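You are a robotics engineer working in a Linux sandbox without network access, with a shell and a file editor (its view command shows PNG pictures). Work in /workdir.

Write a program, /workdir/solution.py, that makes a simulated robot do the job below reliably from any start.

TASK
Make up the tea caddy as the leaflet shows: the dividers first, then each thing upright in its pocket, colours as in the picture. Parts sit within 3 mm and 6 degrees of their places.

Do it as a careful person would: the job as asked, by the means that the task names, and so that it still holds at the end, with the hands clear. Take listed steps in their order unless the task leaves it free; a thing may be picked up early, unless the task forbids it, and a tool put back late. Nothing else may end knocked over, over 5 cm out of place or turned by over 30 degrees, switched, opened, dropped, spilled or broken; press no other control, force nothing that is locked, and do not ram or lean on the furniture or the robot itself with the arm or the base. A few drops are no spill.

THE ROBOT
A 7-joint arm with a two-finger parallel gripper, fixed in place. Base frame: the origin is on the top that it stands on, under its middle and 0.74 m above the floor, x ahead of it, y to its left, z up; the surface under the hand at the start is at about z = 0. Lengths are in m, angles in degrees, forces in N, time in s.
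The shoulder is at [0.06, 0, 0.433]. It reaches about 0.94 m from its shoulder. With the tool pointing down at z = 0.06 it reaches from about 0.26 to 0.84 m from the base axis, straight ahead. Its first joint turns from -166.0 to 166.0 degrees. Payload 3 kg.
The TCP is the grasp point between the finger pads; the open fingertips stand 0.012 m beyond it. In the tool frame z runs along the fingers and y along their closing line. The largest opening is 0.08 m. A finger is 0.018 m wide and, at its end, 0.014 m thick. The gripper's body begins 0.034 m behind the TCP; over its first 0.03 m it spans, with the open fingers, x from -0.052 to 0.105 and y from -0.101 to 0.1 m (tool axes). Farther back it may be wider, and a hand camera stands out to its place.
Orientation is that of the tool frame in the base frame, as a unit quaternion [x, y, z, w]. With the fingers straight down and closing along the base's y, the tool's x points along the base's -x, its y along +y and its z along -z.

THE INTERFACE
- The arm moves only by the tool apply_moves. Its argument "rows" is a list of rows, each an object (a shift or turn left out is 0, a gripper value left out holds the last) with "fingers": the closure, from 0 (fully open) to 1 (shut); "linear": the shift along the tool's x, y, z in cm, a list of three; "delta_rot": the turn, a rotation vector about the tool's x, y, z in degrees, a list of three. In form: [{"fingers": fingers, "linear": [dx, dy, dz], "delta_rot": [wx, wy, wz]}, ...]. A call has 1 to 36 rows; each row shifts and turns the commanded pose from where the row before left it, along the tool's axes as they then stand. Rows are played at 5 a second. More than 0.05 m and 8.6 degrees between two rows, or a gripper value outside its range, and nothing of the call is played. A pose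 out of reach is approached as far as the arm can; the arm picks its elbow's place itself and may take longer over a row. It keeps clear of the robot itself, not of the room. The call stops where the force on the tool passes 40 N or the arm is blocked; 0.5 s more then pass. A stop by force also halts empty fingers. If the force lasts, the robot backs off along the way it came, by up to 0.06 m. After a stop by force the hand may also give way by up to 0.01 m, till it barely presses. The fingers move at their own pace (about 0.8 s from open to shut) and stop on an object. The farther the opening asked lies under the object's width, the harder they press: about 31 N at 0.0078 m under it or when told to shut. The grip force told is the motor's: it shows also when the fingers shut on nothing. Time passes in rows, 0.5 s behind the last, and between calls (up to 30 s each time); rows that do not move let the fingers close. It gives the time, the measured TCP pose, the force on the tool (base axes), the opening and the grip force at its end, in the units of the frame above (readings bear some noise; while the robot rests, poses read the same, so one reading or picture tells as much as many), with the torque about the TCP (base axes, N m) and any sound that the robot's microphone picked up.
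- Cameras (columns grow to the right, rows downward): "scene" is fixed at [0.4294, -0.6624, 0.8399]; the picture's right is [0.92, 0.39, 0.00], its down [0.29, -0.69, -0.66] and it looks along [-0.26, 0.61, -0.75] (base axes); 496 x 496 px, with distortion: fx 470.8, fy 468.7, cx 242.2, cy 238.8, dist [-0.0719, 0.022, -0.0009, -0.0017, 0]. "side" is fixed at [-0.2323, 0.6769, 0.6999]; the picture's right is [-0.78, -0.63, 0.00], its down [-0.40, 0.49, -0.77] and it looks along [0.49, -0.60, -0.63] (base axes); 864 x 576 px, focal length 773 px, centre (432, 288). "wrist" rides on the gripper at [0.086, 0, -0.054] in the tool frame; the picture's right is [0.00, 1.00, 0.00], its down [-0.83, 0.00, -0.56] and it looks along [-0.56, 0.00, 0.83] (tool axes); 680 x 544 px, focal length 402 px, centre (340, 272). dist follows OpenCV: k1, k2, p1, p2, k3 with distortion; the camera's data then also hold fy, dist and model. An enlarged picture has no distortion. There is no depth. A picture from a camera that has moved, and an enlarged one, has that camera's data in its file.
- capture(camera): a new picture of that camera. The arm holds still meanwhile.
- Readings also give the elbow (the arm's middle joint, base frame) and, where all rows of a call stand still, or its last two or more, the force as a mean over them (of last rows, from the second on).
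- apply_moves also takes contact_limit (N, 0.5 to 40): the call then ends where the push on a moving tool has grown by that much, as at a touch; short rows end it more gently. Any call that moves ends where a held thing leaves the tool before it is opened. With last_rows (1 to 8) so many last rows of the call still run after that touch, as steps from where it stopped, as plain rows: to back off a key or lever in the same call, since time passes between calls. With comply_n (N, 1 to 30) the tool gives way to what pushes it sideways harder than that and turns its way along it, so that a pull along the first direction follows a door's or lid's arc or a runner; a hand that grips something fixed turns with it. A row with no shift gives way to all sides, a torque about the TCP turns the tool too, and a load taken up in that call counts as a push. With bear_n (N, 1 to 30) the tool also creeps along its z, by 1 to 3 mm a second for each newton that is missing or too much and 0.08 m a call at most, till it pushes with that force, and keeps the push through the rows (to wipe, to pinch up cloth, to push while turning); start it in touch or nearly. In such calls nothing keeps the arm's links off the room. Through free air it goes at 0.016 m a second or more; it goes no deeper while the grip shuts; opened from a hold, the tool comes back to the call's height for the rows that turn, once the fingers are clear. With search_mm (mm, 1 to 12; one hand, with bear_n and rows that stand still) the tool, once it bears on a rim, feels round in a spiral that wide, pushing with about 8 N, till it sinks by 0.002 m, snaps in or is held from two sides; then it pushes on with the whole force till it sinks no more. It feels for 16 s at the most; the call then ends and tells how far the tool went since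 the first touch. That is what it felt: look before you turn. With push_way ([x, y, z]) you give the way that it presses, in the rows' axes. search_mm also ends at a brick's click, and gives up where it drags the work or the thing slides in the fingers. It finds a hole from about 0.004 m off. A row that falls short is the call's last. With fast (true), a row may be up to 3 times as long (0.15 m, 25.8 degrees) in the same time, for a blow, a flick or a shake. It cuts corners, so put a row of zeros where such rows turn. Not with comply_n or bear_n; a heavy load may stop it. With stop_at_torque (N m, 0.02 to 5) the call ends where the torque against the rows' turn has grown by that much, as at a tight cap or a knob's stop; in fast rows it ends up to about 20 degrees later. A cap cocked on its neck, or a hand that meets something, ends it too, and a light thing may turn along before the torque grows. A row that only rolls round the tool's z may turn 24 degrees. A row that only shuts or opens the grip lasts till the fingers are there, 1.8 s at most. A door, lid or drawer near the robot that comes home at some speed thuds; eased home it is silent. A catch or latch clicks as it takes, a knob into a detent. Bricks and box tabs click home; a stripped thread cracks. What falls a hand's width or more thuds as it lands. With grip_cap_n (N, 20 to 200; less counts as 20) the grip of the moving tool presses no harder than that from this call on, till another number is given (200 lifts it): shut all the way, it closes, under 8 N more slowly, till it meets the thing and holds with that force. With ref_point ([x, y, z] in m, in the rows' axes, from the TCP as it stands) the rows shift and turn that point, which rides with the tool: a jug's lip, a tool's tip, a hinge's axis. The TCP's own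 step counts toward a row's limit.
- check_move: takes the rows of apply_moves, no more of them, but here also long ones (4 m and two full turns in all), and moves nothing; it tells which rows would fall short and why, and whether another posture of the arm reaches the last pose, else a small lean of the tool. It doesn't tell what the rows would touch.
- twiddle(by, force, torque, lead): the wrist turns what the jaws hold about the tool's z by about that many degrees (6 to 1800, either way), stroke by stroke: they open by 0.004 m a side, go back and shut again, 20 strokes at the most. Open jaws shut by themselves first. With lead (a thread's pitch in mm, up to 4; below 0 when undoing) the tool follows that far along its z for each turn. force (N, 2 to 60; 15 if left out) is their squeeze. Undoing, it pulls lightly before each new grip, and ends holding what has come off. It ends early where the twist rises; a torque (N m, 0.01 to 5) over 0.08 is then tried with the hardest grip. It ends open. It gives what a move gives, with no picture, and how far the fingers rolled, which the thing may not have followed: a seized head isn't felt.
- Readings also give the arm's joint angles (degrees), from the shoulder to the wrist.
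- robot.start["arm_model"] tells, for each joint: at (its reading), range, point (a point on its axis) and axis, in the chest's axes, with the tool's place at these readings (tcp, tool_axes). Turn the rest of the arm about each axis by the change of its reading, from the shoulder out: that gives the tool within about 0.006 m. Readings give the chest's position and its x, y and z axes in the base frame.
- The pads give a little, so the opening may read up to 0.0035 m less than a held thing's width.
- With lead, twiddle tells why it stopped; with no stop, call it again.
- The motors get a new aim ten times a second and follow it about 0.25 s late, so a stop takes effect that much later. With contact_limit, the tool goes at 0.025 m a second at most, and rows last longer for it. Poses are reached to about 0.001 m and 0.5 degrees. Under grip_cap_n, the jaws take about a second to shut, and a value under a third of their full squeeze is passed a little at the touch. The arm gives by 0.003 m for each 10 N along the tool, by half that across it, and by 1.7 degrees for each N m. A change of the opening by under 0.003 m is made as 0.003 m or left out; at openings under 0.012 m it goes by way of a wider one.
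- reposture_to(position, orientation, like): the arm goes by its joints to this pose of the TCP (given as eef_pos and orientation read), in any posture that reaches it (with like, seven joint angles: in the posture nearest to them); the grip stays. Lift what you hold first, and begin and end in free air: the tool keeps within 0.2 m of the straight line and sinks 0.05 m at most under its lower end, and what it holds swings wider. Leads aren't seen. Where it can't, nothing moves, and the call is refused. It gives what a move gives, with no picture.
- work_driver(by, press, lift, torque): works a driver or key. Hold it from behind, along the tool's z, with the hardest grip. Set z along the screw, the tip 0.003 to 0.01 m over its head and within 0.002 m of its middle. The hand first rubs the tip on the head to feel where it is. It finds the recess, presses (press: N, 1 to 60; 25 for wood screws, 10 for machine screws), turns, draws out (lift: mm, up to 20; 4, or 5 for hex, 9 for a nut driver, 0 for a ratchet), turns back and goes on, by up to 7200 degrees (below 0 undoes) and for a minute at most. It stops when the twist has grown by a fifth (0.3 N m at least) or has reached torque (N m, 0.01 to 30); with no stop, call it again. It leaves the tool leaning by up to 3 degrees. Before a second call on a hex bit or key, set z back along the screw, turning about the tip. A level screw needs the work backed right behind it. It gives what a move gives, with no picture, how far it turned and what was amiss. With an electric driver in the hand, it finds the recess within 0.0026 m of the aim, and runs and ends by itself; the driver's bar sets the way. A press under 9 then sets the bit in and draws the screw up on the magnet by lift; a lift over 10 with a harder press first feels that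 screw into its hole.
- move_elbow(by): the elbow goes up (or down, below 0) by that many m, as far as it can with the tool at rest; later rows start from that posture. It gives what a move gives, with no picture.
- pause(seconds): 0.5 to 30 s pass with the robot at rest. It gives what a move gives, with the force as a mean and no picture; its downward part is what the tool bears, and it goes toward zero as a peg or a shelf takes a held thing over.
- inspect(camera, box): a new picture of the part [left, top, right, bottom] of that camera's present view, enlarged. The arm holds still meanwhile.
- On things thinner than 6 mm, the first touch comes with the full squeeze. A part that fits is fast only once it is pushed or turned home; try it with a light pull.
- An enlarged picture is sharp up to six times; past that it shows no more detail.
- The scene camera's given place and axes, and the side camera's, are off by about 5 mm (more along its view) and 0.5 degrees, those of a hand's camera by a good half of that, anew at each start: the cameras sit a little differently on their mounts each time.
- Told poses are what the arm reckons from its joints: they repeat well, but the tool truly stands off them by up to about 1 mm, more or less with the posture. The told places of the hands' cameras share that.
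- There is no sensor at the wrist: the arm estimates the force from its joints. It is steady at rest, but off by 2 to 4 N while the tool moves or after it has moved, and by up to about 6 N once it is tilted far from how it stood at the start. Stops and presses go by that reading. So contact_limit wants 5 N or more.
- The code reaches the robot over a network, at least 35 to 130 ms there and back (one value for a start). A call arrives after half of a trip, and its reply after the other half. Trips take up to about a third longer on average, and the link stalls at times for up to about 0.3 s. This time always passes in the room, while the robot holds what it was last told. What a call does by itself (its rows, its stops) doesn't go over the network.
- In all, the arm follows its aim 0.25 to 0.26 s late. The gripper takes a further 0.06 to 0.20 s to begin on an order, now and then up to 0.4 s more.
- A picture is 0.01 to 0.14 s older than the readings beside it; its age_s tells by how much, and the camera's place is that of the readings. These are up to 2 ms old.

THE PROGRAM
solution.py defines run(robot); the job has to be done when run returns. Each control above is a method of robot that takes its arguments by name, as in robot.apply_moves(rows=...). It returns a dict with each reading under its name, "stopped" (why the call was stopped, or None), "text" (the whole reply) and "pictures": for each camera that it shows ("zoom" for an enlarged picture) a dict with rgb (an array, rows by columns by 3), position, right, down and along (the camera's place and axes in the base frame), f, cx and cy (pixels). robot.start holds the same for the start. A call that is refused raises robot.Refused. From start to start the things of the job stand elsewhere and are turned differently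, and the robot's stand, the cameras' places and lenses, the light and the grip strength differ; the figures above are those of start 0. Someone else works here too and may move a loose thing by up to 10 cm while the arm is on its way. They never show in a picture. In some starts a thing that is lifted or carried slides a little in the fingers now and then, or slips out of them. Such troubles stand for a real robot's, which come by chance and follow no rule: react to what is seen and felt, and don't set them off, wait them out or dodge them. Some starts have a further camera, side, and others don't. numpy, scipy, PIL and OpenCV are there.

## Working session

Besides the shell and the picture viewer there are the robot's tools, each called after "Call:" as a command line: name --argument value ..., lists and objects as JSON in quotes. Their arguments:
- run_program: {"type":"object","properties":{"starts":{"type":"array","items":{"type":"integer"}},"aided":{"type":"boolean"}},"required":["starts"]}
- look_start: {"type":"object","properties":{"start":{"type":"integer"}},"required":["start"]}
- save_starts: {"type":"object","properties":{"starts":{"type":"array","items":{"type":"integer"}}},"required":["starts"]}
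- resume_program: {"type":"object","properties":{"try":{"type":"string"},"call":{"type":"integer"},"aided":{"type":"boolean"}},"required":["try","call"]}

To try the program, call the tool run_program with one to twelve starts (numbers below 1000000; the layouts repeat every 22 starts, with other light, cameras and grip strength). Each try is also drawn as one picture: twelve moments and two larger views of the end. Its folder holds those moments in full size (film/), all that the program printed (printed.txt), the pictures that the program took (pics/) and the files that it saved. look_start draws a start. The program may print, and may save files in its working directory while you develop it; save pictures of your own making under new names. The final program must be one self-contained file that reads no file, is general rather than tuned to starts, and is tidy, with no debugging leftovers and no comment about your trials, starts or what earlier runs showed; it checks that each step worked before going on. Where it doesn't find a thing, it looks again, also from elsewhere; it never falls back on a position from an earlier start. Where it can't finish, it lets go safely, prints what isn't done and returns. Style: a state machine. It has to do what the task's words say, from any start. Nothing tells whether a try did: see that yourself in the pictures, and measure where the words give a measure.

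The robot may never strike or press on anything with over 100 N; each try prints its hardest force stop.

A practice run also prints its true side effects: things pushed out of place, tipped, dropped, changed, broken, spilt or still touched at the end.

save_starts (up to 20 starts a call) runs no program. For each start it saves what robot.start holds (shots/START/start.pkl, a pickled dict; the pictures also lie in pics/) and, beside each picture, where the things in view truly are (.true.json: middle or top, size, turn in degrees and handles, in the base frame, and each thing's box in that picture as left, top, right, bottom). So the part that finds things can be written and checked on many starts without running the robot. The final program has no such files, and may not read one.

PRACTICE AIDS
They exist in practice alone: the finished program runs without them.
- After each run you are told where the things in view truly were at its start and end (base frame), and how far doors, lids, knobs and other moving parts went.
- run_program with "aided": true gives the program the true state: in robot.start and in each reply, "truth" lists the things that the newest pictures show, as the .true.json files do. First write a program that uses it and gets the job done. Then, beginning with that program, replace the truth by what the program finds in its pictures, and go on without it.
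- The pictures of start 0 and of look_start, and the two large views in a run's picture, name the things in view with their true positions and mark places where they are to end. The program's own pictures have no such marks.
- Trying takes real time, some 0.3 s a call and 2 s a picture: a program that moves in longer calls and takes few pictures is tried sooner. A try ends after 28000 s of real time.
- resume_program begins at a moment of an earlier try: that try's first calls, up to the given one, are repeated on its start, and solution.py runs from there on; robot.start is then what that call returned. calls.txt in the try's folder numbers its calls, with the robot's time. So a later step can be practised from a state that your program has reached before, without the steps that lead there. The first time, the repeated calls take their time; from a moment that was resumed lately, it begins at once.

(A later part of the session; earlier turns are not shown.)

```bash
cd /workdir && ls && wc -l src/*.py && cat build.sh
```

```text
ba.py
body.py
build.sh
dev.py
devr.py
devv.py
dims.py
dims2.py
exp
explib.py
kin.py
lib.py
mont.py
old
pics
runs
shots
solution.py
src
start0
sub.py
summ.py
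summ.txt
summ2.py
tasm.py
tdet.py
tfit.py
tplan.py
tpod.py
tshow.py
v
  128 src/00_head.py
  127 src/10_kin.py
  235 src/20_shapes.py
  280 src/30_vision.py
  147 src/40_detect.py
  189 src/50_plan.py
  170 src/60_parts.py
  108 src/70_arm.py
  495 src/80_job.py
 1879 total
#!/bin/bash
# usage: build.sh [exp file]; with an exp file its run() replaces the real one
cd /workdir; cat src/*.py > lib.py; cat lib.py $1 > solution.py; python3 -c "import ast;ast.parse(open('solution.py').read())"
```

```bash
cd /workdir && cat src/00_head.py src/10_kin.py src/20_shapes.py
```

```text
"""Makes up the tea caddy as its leaflet shows.

Things are found and measured in the pictures of the hand camera, by fitting
the edges of their shapes.  A state machine takes each of them through
locate, grasp, carry, insert and verify.  Lengths are in m, angles in degrees.
"""
from dataclasses import dataclass, field, replace
from enum import Enum, auto
from functools import cache, cached_property
from itertools import compress, pairwise
from typing import NamedTuple

import cv2
import numpy as np
from scipy import linalg, ndimage
from scipy.spatial.transform import Rotation

MM = 0.001
X, Y, Z = np.eye(3)


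# ---------------------------------------------------------------- geometry

def turn(axis, degrees):
    """Rotation matrices about the x (0), y (1) or z (2) axis."""
    angle = np.radians(np.asarray(degrees, float))
    i, j = (axis + 1) % 3, (axis + 2) % 3
    out = np.zeros(angle.shape + (3, 3))
    out[..., axis, axis] = 1
    out[..., i, i] = out[..., j, j] = np.cos(angle)
    out[..., j, i] = np.sin(angle)
    out[..., i, j] = -np.sin(angle)
    return out


def frame(position=(0, 0, 0), rotation=np.eye(3)):
    out = np.eye(4)
    out[:3, :3], out[:3, 3] = rotation, position
    return out


def flat(x, y, z, yaw=0.0):
    return frame((x, y, z), turn(2, yaw))


def twist(six):
    """The frame of a shift and a rotation vector (radians)."""
    return frame(six[:3], Rotation.from_rotvec(six[3:]).as_matrix())


def inverse(pose):
    return frame(-pose[:3, :3].T @ pose[:3, 3], pose[:3, :3].T)


def moved(pose, points):
    return np.asarray(points) @ pose[:3, :3].T + pose[:3, 3]


def shifted(pose, offset):
    return frame(pose[:3, 3] + offset, pose[:3, :3])


def yaw_of(pose):
    return np.degrees(np.arctan2(pose[1, 0], pose[0, 0]))


def tilt_of(pose):
    return np.degrees(np.arccos(np.clip(pose[2, 2], -1, 1)))


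def wrapped(degrees, period=360.0):
    return (degrees + period / 2) % period - period / 2


def distance(a, b):
    """Shift and turn between two poses."""
    cosine = (np.trace(a[:3, :3].T @ b[:3, :3]) - 1) / 2
    return np.linalg.norm(a[:3, 3] - b[:3, 3]), np.degrees(np.arccos(np.clip(cosine, -1, 1)))


def unit(vectors):
    return vectors / np.maximum(np.linalg.norm(vectors, axis=-1, keepdims=True), 1e-12)


def lattice(*axes):
    return np.stack(np.meshgrid(*axes, indexing="ij"), -1).reshape(-1, len(axes))


def pointing_down(position, yaw, lean=0.0):
    """A tool pose; at yaw 0 the camera is on the -x side, and a lean raises it."""
    return frame(position, turn(2, yaw) @ turn(1, 180 + lean))


@dataclass
class Solid:
    """A box, or a cylinder about its z axis, to keep clear of."""
    pose: np.ndarray
    half: tuple
    round: bool = False

    def gap(self, points):
        local = (points - self.pose[:3, 3]) @ self.pose[:3, :3]
        if self.round:
            over = np.stack([np.hypot(local[..., 0], local[..., 1]) - self.half[0],
                             np.abs(local[..., 2]) - self.half[2]], -1)
        else:
            over = np.abs(local) - self.half
        return np.linalg.norm(np.maximum(over, 0), axis=-1) + np.minimum(over.max(-1), 0)


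def placed(pose, solids):
    return [Solid(pose @ solid.pose, solid.half, solid.round) for solid in solids]


def least_gap(solids, points):
    gap = np.full(points.shape[:-1], 1.0)
    for solid in solids:
        gap = np.minimum(gap, solid.gap(points))
    return gap


def box_points(low, high, step):
    """Points all over the faces of a box."""
    axes = [np.linspace(a, b, max(2, int(np.ceil((b - a) / step)) + 1)) for a, b in zip(low, high)]
    points = lattice(*axes)
    return points[(np.isclose(points, low) | np.isclose(points, high)).any(1)]


# -------------------------------------------------------------- kinematics

SHOULDER = np.array([0.06, 0.0, 0.433])
UPPER_ARM = np.array([0.0825, 0.0, 0.316])
FOREARM = np.array([-0.0825, 0.0, 0.384])
WRIST_TO_TCP = np.array([-0.088, 0.0, 0.207])
JOINT_RANGE = np.array([[-164, 164], [-99, 99], [-164, 164], [6, 174],
                        [-164, 164], [-33, 179], [-209, 119]], float)
CAMERA_AT = np.array([0.086, 0.0, -0.054])
CAMERA_LEAN = 34.0
FINGERTIP = 0.012
FINGER_WIDTH = 0.018
FINGER_THICKNESS = 0.014
WIDEST = 0.08

HAND_BOXES = [((-0.034, -0.101, -0.105), (0.034, 0.101, -0.034)),
              ((-0.052, -0.05, -0.105), (-0.034, 0.05, -0.034)),
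              ((0.06, -0.026, -0.09), (0.108, 0.026, -0.034))]
HAND_BODY = np.vstack([box_points(low, high, 0.014) for low, high in HAND_BOXES])
HAND_OUTLINE = np.vstack([box_points(low, high, 0.04) for low, high in HAND_BOXES]
                         + [lattice([-0.009, 0.009], [-0.054, -0.025, 0, 0.025, 0.054], [FINGERTIP])])
STAND = Solid(flat(-0.02, 0.043, 0.075), (0.172, 0.175, 0.027))
TRUNK = [Solid(flat(0.02, 0.0, 0.17), (0.115, 0.095, 0.07)),
         Solid(flat(0.06, 0.0, 0.3), (0.075, 0.075, 0.2), round=True),
         Solid(flat(0.06, 0.0, 0.433), (0.125, 0.125, 0.065), round=True)]
MAST = Solid(flat(-0.14, 0.16, 0.8), (0.045, 0.045, 0.7), round=True)


class Postures:
    """Where the arm's parts are at each row of joint angles."""

    def __init__(self, joints):
        q = self.joints = np.atleast_2d(np.asarray(joints, float))
        frames, rotation = [], np.eye(3)
        for index in range(7):
            rotation = rotation @ turn(1 if index % 2 else 2, q[:, index])
            frames.append(rotation)
        self.frames = frames
        self.elbow = SHOULDER + frames[2] @ UPPER_ARM
        self.wrist = self.elbow + frames[3] @ FOREARM
        self.tcp = self.wrist + frames[5] @ WRIST_TO_TCP
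        self.rotation = frames[6]

    def pose(self, row=0):
        return frame(self.tcp[row], self.rotation[row])

    def on_tool(self, points):
        return self.tcp[:, None] + points @ self.rotation.transpose(0, 2, 1)

    def jacobian(self):
        axes = np.stack([f[:, :, 1 if i % 2 else 2] for i, f in enumerate(self.frames)], 1)
        shoulder = np.broadcast_to(SHOULDER, self.tcp.shape)
        pivots = np.stack([shoulder] * 3 + [self.elbow, self.wrist, self.wrist, self.tcp], 1)
        return np.concatenate([np.cross(axes, self.tcp[:, None] - pivots), axes], 2).transpose(0, 2, 1)

    def slack(self):
        """How many degrees each posture is from the end of a joint's range."""
        return np.minimum(self.joints - JOINT_RANGE[:, 0], JOINT_RANGE[:, 1] - self.joints).min(1)

    def link_gap(self, solids):
        """The room that the links leave to the solids and to the robot itself."""
        forearm = self.elbow[:, None] + np.linspace(0, 1, 6)[:, None] * (self.wrist - self.elbow)[:, None]
        flange = self.on_tool(np.outer([-0.14, -0.19, -0.24], Z))
        links = np.concatenate([forearm, flange], 1)
        outer = least_gap(solids + [STAND, MAST], links).min(1) - 0.075
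        inner = least_gap(TRUNK, links[:, 4:]).min(1) - 0.06
        return np.minimum(outer, inner)


def inverse_kinematics(pose, step=8.0):
    """Joint angles that reach a tool pose, for a grid of values of the last joint."""
    q7 = np.arange(JOINT_RANGE[6, 0], JOINT_RANGE[6, 1], step)
    link6 = pose[:3, :3] @ turn(2, -q7)
    reach = pose[:3, 3] - link6 @ WRIST_TO_TCP - SHOULDER
    upper, fore = np.linalg.norm(UPPER_ARM), np.linalg.norm(FOREARM)
    bend = np.arctan2(UPPER_ARM[0], UPPER_ARM[2]) - np.arctan2(FOREARM[0], FOREARM[2])
    found = []
    with np.errstate(invalid="ignore"):
        q4 = np.degrees(np.arccos(((reach ** 2).sum(1) - upper ** 2 - fore ** 2) / (2 * upper * fore)) + bend)
        in4 = turn(1, -q4) @ UPPER_ARM + FOREARM
        in6 = np.einsum("nij,ni->nj", link6, reach)
        spread = np.arccos(in4[:, 2] / np.hypot(in6[:, 0], in6[:, 2]))
        for side in (1, -1):
            q6 = np.degrees(np.arctan2(-in6[:, 0], in6[:, 2]) + side * spread)
            in5 = np.einsum("nij,nj->ni", turn(1, q6), in6)
            q5 = np.degrees(np.arctan2(in4[:, 1], in4[:, 0]) - np.arctan2(in5[:, 1], in5[:, 0]))
            link3 = link6 @ turn(1, -q6) @ turn(2, -q5) @ turn(1, -q4)
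            for way in (1, -1):
                q1 = np.degrees(np.arctan2(way * link3[:, 1, 2], way * link3[:, 0, 2]))
                q2 = np.degrees(way * np.arccos(link3[:, 2, 2]))
                q3 = np.degrees(np.arctan2(way * link3[:, 2, 1], -way * link3[:, 2, 0]))
                found.append(np.stack([q1, q2, q3, q4, wrapped(q5), wrapped(q6), q7], 1))
        joints = np.vstack(found)
        return joints[((joints > JOINT_RANGE[:, 0]) & (joints < JOINT_RANGE[:, 1])).all(1)]


def followed(joints, goal, steps=6):
    """Where these postures end if the tool goes straight to a pose by least joint motion."""
    joints = np.array(joints, float)
    for left in list(range(steps, 0, -1)) + [1]:
        now = Postures(joints)
        spin = Rotation.from_matrix(goal[:3, :3] @ now.rotation.transpose(0, 2, 1)).as_rotvec()
        error = np.hstack([goal[:3, 3] - now.tcp, spin]) / left
        jacobian = now.jacobian()
        normal = jacobian @ jacobian.transpose(0, 2, 1) + 1e-5 * np.eye(6)
        joints += np.degrees(np.einsum("nij,ni->nj", jacobian, np.linalg.solve(normal, error[..., None])[..., 0]))
    return joints


def good_postures(poses, solids):
    """Postures for the first pose from which the others can be followed, each with its cost."""
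    joints = inverse_kinematics(poses[0])
    cost, now = np.zeros(len(joints)), joints
    for index, pose in enumerate(poses):
        if not len(joints):
            break
        now = followed(now, pose) if index else now
        arm = Postures(now)
        slack, gap = arm.slack(), arm.link_gap(solids)
        weakest = np.linalg.svd(arm.jacobian(), compute_uv=False)[:, -1]
        cost = np.maximum(cost, 12 * np.maximum(22 - slack, 0) + 3000 * np.maximum(0.04 - gap, 0)
                          + 3000 * np.maximum(0.05 - weakest, 0) + 600 * np.maximum(0.58 - arm.elbow[:, 2], 0))
        keep = (slack > 3) & (gap > 0.005) & (np.abs(arm.tcp - pose[:3, 3]).max(1) < 2 * MM)
        joints, now, cost = joints[keep], now[keep], cost[keep]
    return joints, cost


# ------------------------------------------------------------------ shapes

class Colour(NamedTuple):
    hue: float
    spread: float
    least_saturation: float
    most_saturation: float = 1.0

    def matches(self, hsv):
        return ((np.abs(wrapped(hsv[..., 0] - self.hue)) <= self.spread)
                & (hsv[..., 1] >= self.least_saturation) & (hsv[..., 1] <= self.most_saturation))


RED, YELLOW, GOLD = Colour(3, 14, 0.3), Colour(47, 13, 0.35), Colour(41, 13, 0.25)
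GREEN, TEAL, BLUE, PURPLE = Colour(116, 25, 0.2), Colour(168, 22, 0.18), Colour(220, 13, 0.25), Colour(290, 35, 0.07)
BROWN, BAMBOO, WHITE, ANY = Colour(23, 15, 0.1), Colour(40, 10.5, 0.17), Colour(0, 180, 0, 0.35), Colour(0, 180, 0)

EDGE = np.dtype([("point", float, 3), ("tangent", float, 3), ("normals", float, (2, 3)), ("colour", float, 4),
                 ("length", float), ("bevel", float), ("trust", float), ("concave", bool), ("outline", bool)])
CREASE_TRUST = 0.35


def rectangle(length, width):
    return np.array([(-1, -1), (1, -1), (1, 1), (-1, 1)]) * (length / 2, width / 2)


class Shape:
    """The edges and the bulk of a thing, given in mm from the middle of its foot.

    It looks the same after a turn by its period; a round thing's period is 0.
    Its gaps are spots on an off-centre slot or notch, which tell how it faces.
    It is tinted if the thing's colour shows up to its edges.
    """

    def __init__(self, size, period, bevel=0.0, face=None, tinted=True):
        self.size, self.period, self.bevel, self.tinted = np.array(size) * MM, period, bevel * MM, tinted
        corners = np.c_[rectangle(*size[:2]), np.full(4, face or size[2])] * MM
        self.sides = [corners[:2], corners[1:3]] if period else []
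        self.edges = np.zeros(0, EDGE)
        self.barrels, self.solids = [], []
        self.gaps, self.gap_axis = [], X

    def add(self, points, tangents, first, second, length, trust=1.0, concave=False):
        """Points on an edge, with the outward normals of the two faces that meet there."""
        edges = np.zeros(len(points), EDGE)
        edges["point"], edges["tangent"], edges["length"] = points * MM, tangents, length * MM
        edges["normals"][:, 0], edges["normals"][:, 1] = first, second
        edges["bevel"], edges["trust"], edges["concave"] = 0 if concave else self.bevel, trust, concave
        self.edges = np.r_[self.edges, edges]
        return self

    def line(self, start, end, first, second, step=4.0, concave=False):
        span = np.subtract(end, start)
        length = np.linalg.norm(span)
        count = max(3, round(length / step))
        shares = np.linspace(0, 1, count + 2)[1:-1]
        return self.add(start + np.outer(shares, span), span / length, first, second, length / count, 1.0, concave)

    def prism(self, corners, low, high, axes=np.eye(3), hollow=False):
        """A polygon, counterclockwise in the first two axes, drawn out along the third as a body or a cavity."""
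        corners, way = np.asarray(corners, float), -1 if hollow else 1
        runs = unit(np.roll(corners, -1, 0) - corners)
        normals = way * runs[:, ::-1] * (1, -1) @ axes[:2]
        for index, corner in enumerate(corners @ axes[:2]):
            following = corners[(index + 1) % len(corners)] @ axes[:2]
            for level, side in ((high, 1), (low, -1)):
                self.line(corner + level * axes[2], following + level * axes[2], normals[index], side * axes[2])
            self.line(corner + low * axes[2], corner + high * axes[2], normals[index - 1], normals[index],
                      concave=normals[index - 1] @ (following - corner) > 0)
        return self

    def ring(self, diameter, z, x=0.0, top=True, hollow=False, trust=1.0):
        count = round(np.pi * diameter / 3.5)
        turns = turn(2, np.arange(count) * 360 / count)
        return self.add(turns @ X * diameter / 2 + (x, 0, z), turns @ Y, turns @ (-X if hollow else X),
                        Z if top else -Z, np.pi * diameter / count, trust)

    def bulk(self, low, high):
        low, high = np.minimum(low, high) * MM, np.maximum(low, high) * MM
        self.solids.append(Solid(frame((low + high) / 2), (high - low) / 2))
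        return self

    def box(self, length, width, foot, top):
        return self.prism(rectangle(length, width), foot, top).bulk((-length / 2, -width / 2, foot),
                                                                    (length / 2, width / 2, top))

    def barrel(self, diameter, foot, top, trust=1.0):
        self.barrels.append((diameter / 2 * MM, foot * MM, top * MM, trust))
        half = np.array([diameter, diameter, top - foot]) / 2 * MM
        self.solids.append(Solid(frame((0, 0, (foot + top) / 2 * MM)), half, round=True))
        return self

    def walls(self, outer, inner, floor, top):
        """The bulk of an open box."""
        for side in (-0.5, 0.5):
            self.bulk((side * inner[0], -outer[1] / 2, 0), (side * outer[0], outer[1] / 2, top))
            self.bulk((-outer[0] / 2, side * inner[1], 0), (outer[0] / 2, side * outer[1], top))
        return self.bulk((-outer[0] / 2, -outer[1] / 2, 0), (outer[0] / 2, outer[1] / 2, floor))

    @cached_property
    def skin(self):
        """Points just under the top faces, where the thing's colour shows best."""
        points = []
        for solid in self.solids[:4]:
            spots = lattice([-0.6, 0, 0.6], [-0.55, 0.55], [0.9]) if solid.round else lattice(
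                [-0.9, -0.3, 0.3, 0.9], [-0.4, 0.4], [0.9])
            points.append(moved(solid.pose, spots[:, [1, 0, 2] if solid.half[1] > solid.half[0] else [0, 1, 2]]
                                * solid.half))
        points = np.vstack(points)
        return points if len(points) <= 16 else points[::2]

    def edges_from(self, eye):
        """The edges that face an eye, each where its bevel shows, and the outlines of the barrels."""
        sight = unit(eye - self.edges["point"])
        turned = np.einsum("nkj,nj->nk", self.edges["normals"], sight)
        edges, outward = self.edges.copy(), self.edges["normals"].sum(1)
        edges["outline"] = (turned.min(1) < 0) & ~edges["concave"]
        grazed = unit(np.cross(edges["tangent"], sight))
        grazed *= np.sign((grazed * outward).sum(1, keepdims=True))
        edges["point"] += edges["bevel"][:, None] * (np.where(edges["outline"][:, None], grazed, unit(outward)) - outward)
        edges["trust"] = np.minimum(edges["trust"] * np.where(edges["outline"], 1, CREASE_TRUST), 1)
        found = [edges[np.where(edges["outline"], turned.max(1) > 0, turned.min(1) > 0.04)]]
        away = np.hypot(*eye[:2])
        for radius, foot, top, trust in self.barrels:
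            heights = np.arange(foot + 3 * MM, top - 2 * MM, 4 * MM)
            for side in (-1, 1) if away > 1.3 * radius else ():
                outward = turn(2, np.degrees(np.arctan2(eye[1], eye[0]) + side * np.arccos(radius / away))) @ X
                found.append(np.array([(radius * outward + height * Z, Z, (outward, outward), ANY,
                                        4 * MM, 0, trust, False, True) for height in heights], EDGE))
        return np.concatenate(found)


@dataclass
class Model:
    """A coloured shape, with the models that ride on it and their poses in its frame."""
    shape: Shape
    colour: Colour
    riders: list = ()

    @property
    def solids(self):
        return self.shape.solids + [solid for rider, seat in self.riders for solid in placed(seat, rider.solids)]

    def edges_from(self, eye):
        found = [self.shape.edges_from(eye)]
        found[0]["colour"] = self.colour if self.shape.tinted else ANY
        for rider, seat in self.riders:
            edges = rider.edges_from(moved(inverse(seat), eye))
            edges["point"] = moved(seat, edges["point"])
            edges["tangent"], edges["normals"] = edges["tangent"] @ seat[:3, :3].T, edges["normals"] @ seat[:3, :3].T
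            found.append(edges)
        return np.concatenate(found)


SLOT_X, SLOT_Y, SLOT_WIDTH, SLOT_DEPTH = 58.0, 7.5, 6.0, 4.0
FLOOR, RIM = 10.0, 32.0
HOLE_PITCH, HOLE_FLOOR = 35.5, 18.0
LID_PLUG = 7.0


def slotted(start, end, middles, depth):
    """The corners along one side of a polygon, with slots that go so deep to its right."""
    start, along = np.array(start, float), unit(np.subtract(end, start))
    corners = [start]
    for middle in middles:
        for run, out in ((-0.5, 0), (-0.5, 1), (0.5, 1), (0.5, 0)):
            corners.append((start + end) / 2 + (middle + run * SLOT_WIDTH) * along + out * depth * along[::-1] * (1, -1))
    return corners


def caddy_shape():
    """Its x runs to the right and its y to the back, seen from the brass plate."""
    shape = Shape((268, 137, RIM), 360, bevel=0.3).prism(rectangle(268, 137), FLOOR - 1, RIM)
    inner, slots = rectangle(250, 119), ((-SLOT_X, SLOT_X), (SLOT_Y,), (-SLOT_X, SLOT_X), (-SLOT_Y,))
    shape.prism([corner for side in range(4) for corner in
                 slotted(inner[side], inner[(side + 1) % 4], slots[side], SLOT_DEPTH)], FLOOR, RIM, hollow=True)
    shape.walls((268, 137), (250, 119), FLOOR, RIM)
    for side in (-1, 1):
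        across = SLOT_Y + np.array([-1, 0, 1])
        shape.gaps += [lattice([side * 125.2], across, [17, 21, 25, 29]) * MM,
                       lattice(side * np.array([126.3, 127, 127.7]), across, [RIM]) * MM]
    shape.gap_axis = Y
    return shape


def divider_shape(length, notches_under=(), notches_over=()):
    shape, end = Shape((length, 5, 22), 360 if notches_under else 180, bevel=0.5), length / 2
    corners = (slotted((-end, 0), (end, 0), notches_under, -11) + [(end, 0)]
               + slotted((end, 22), (-end, 22), notches_over, -11) + [(-end, 22)])
    shape.prism(corners, -2.5, 2.5, np.array([X, Z, Y]))
    shape.edges["trust"][shape.edges["tangent"] @ Y > 0.9] /= CREASE_TRUST
    stops = [-end] + [x + side * SLOT_WIDTH / 2 for x in notches_under + notches_over for side in (-1, 1)] + [end]
    for index, (a, b) in enumerate(pairwise(stops)):
        shape.bulk((a, -2.5, 11 if index % 2 and notches_under else 0), (b, 2.5, 11 if index % 2 and notches_over else 22))
    shape.gaps = [lattice(x + np.array([-1, 0, 1]), [y], [2.5, 4.5, 6.5, 8.5]) * MM
                  for x in notches_under for y in (-2.5, 2.5)]
    return shape


def block_shape():
    shape = Shape((109.6, 48, 34), 180, bevel=0.2).box(109.6, 48, 0, 34)
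    for x in (-HOLE_PITCH, 0, HOLE_PITCH):
        shape.ring(32.2, 34, x, hollow=True)
    return shape


def leaflet_shape():
    """A board that leans back by 30 degrees from its foot, on a stand."""
    corners = np.array([(-210, 0, 4), (210, 0, 4), (210, 150, 264), (-210, 150, 264)])
    shape, front = Shape((420, 195, 265), 360), turn(0, 60) @ Z
    for start, end in zip(corners, np.roll(corners, -1, 0)):
        outward = np.cross(unit(end - start), front)
        shape.line(start, end, unit(outward + 9 * front), unit(outward - 9 * front), 12)
    shape.sides = [corners[:2] * MM, corners[2:] * MM]
    shape.solids.append(Solid(frame((0, 0.101, 0.119), turn(0, 60)), (0.21, 0.15, 0.03)))
    return shape


CADDY = caddy_shape()
LONG_DIVIDER = divider_shape(257, notches_over=(-SLOT_X, SLOT_X))
SHORT_DIVIDER = divider_shape(126, notches_under=(SLOT_Y,))
BLOCK = block_shape()
POD = (Shape((34, 34, 32), 0, tinted=False).ring(33.7, 32)
       .barrel(30.8, 0, 30.5, trust=0.5).barrel(33.7, 30.5, 32))
CARTON = Shape((31, 48, 64), 180, bevel=0.4).box(31, 48, 0, 64)
POT = (Shape((108, 58, 40), 180, bevel=0.5).prism(rectangle(108, 57.8), 0, 40)
       .prism(rectangle(100, 50), 26, 40, hollow=True).walls((108, 58), (100, 50), 26, 40))
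LID = (Shape((108, 58, 28), 180, bevel=0.5, face=11).box(108, 58, LID_PLUG, 11)
       .ring(15.8, 28, trust=0.5).barrel(17.8, 11, 27, trust=0.5))
CUP = (Shape((57, 57, 62), 0, bevel=0.5).ring(57, 62).ring(50.8, 62, hollow=True).ring(55, 0, top=False)
       .barrel(56.5, 0, 61.5))
LEAFLET = leaflet_shape()
TUB = Shape((260, 132, 63), 180, tinted=False).prism(rectangle(260, 132), 61, 62).bulk((-130, -66, 0), (130, 66, 62))
```

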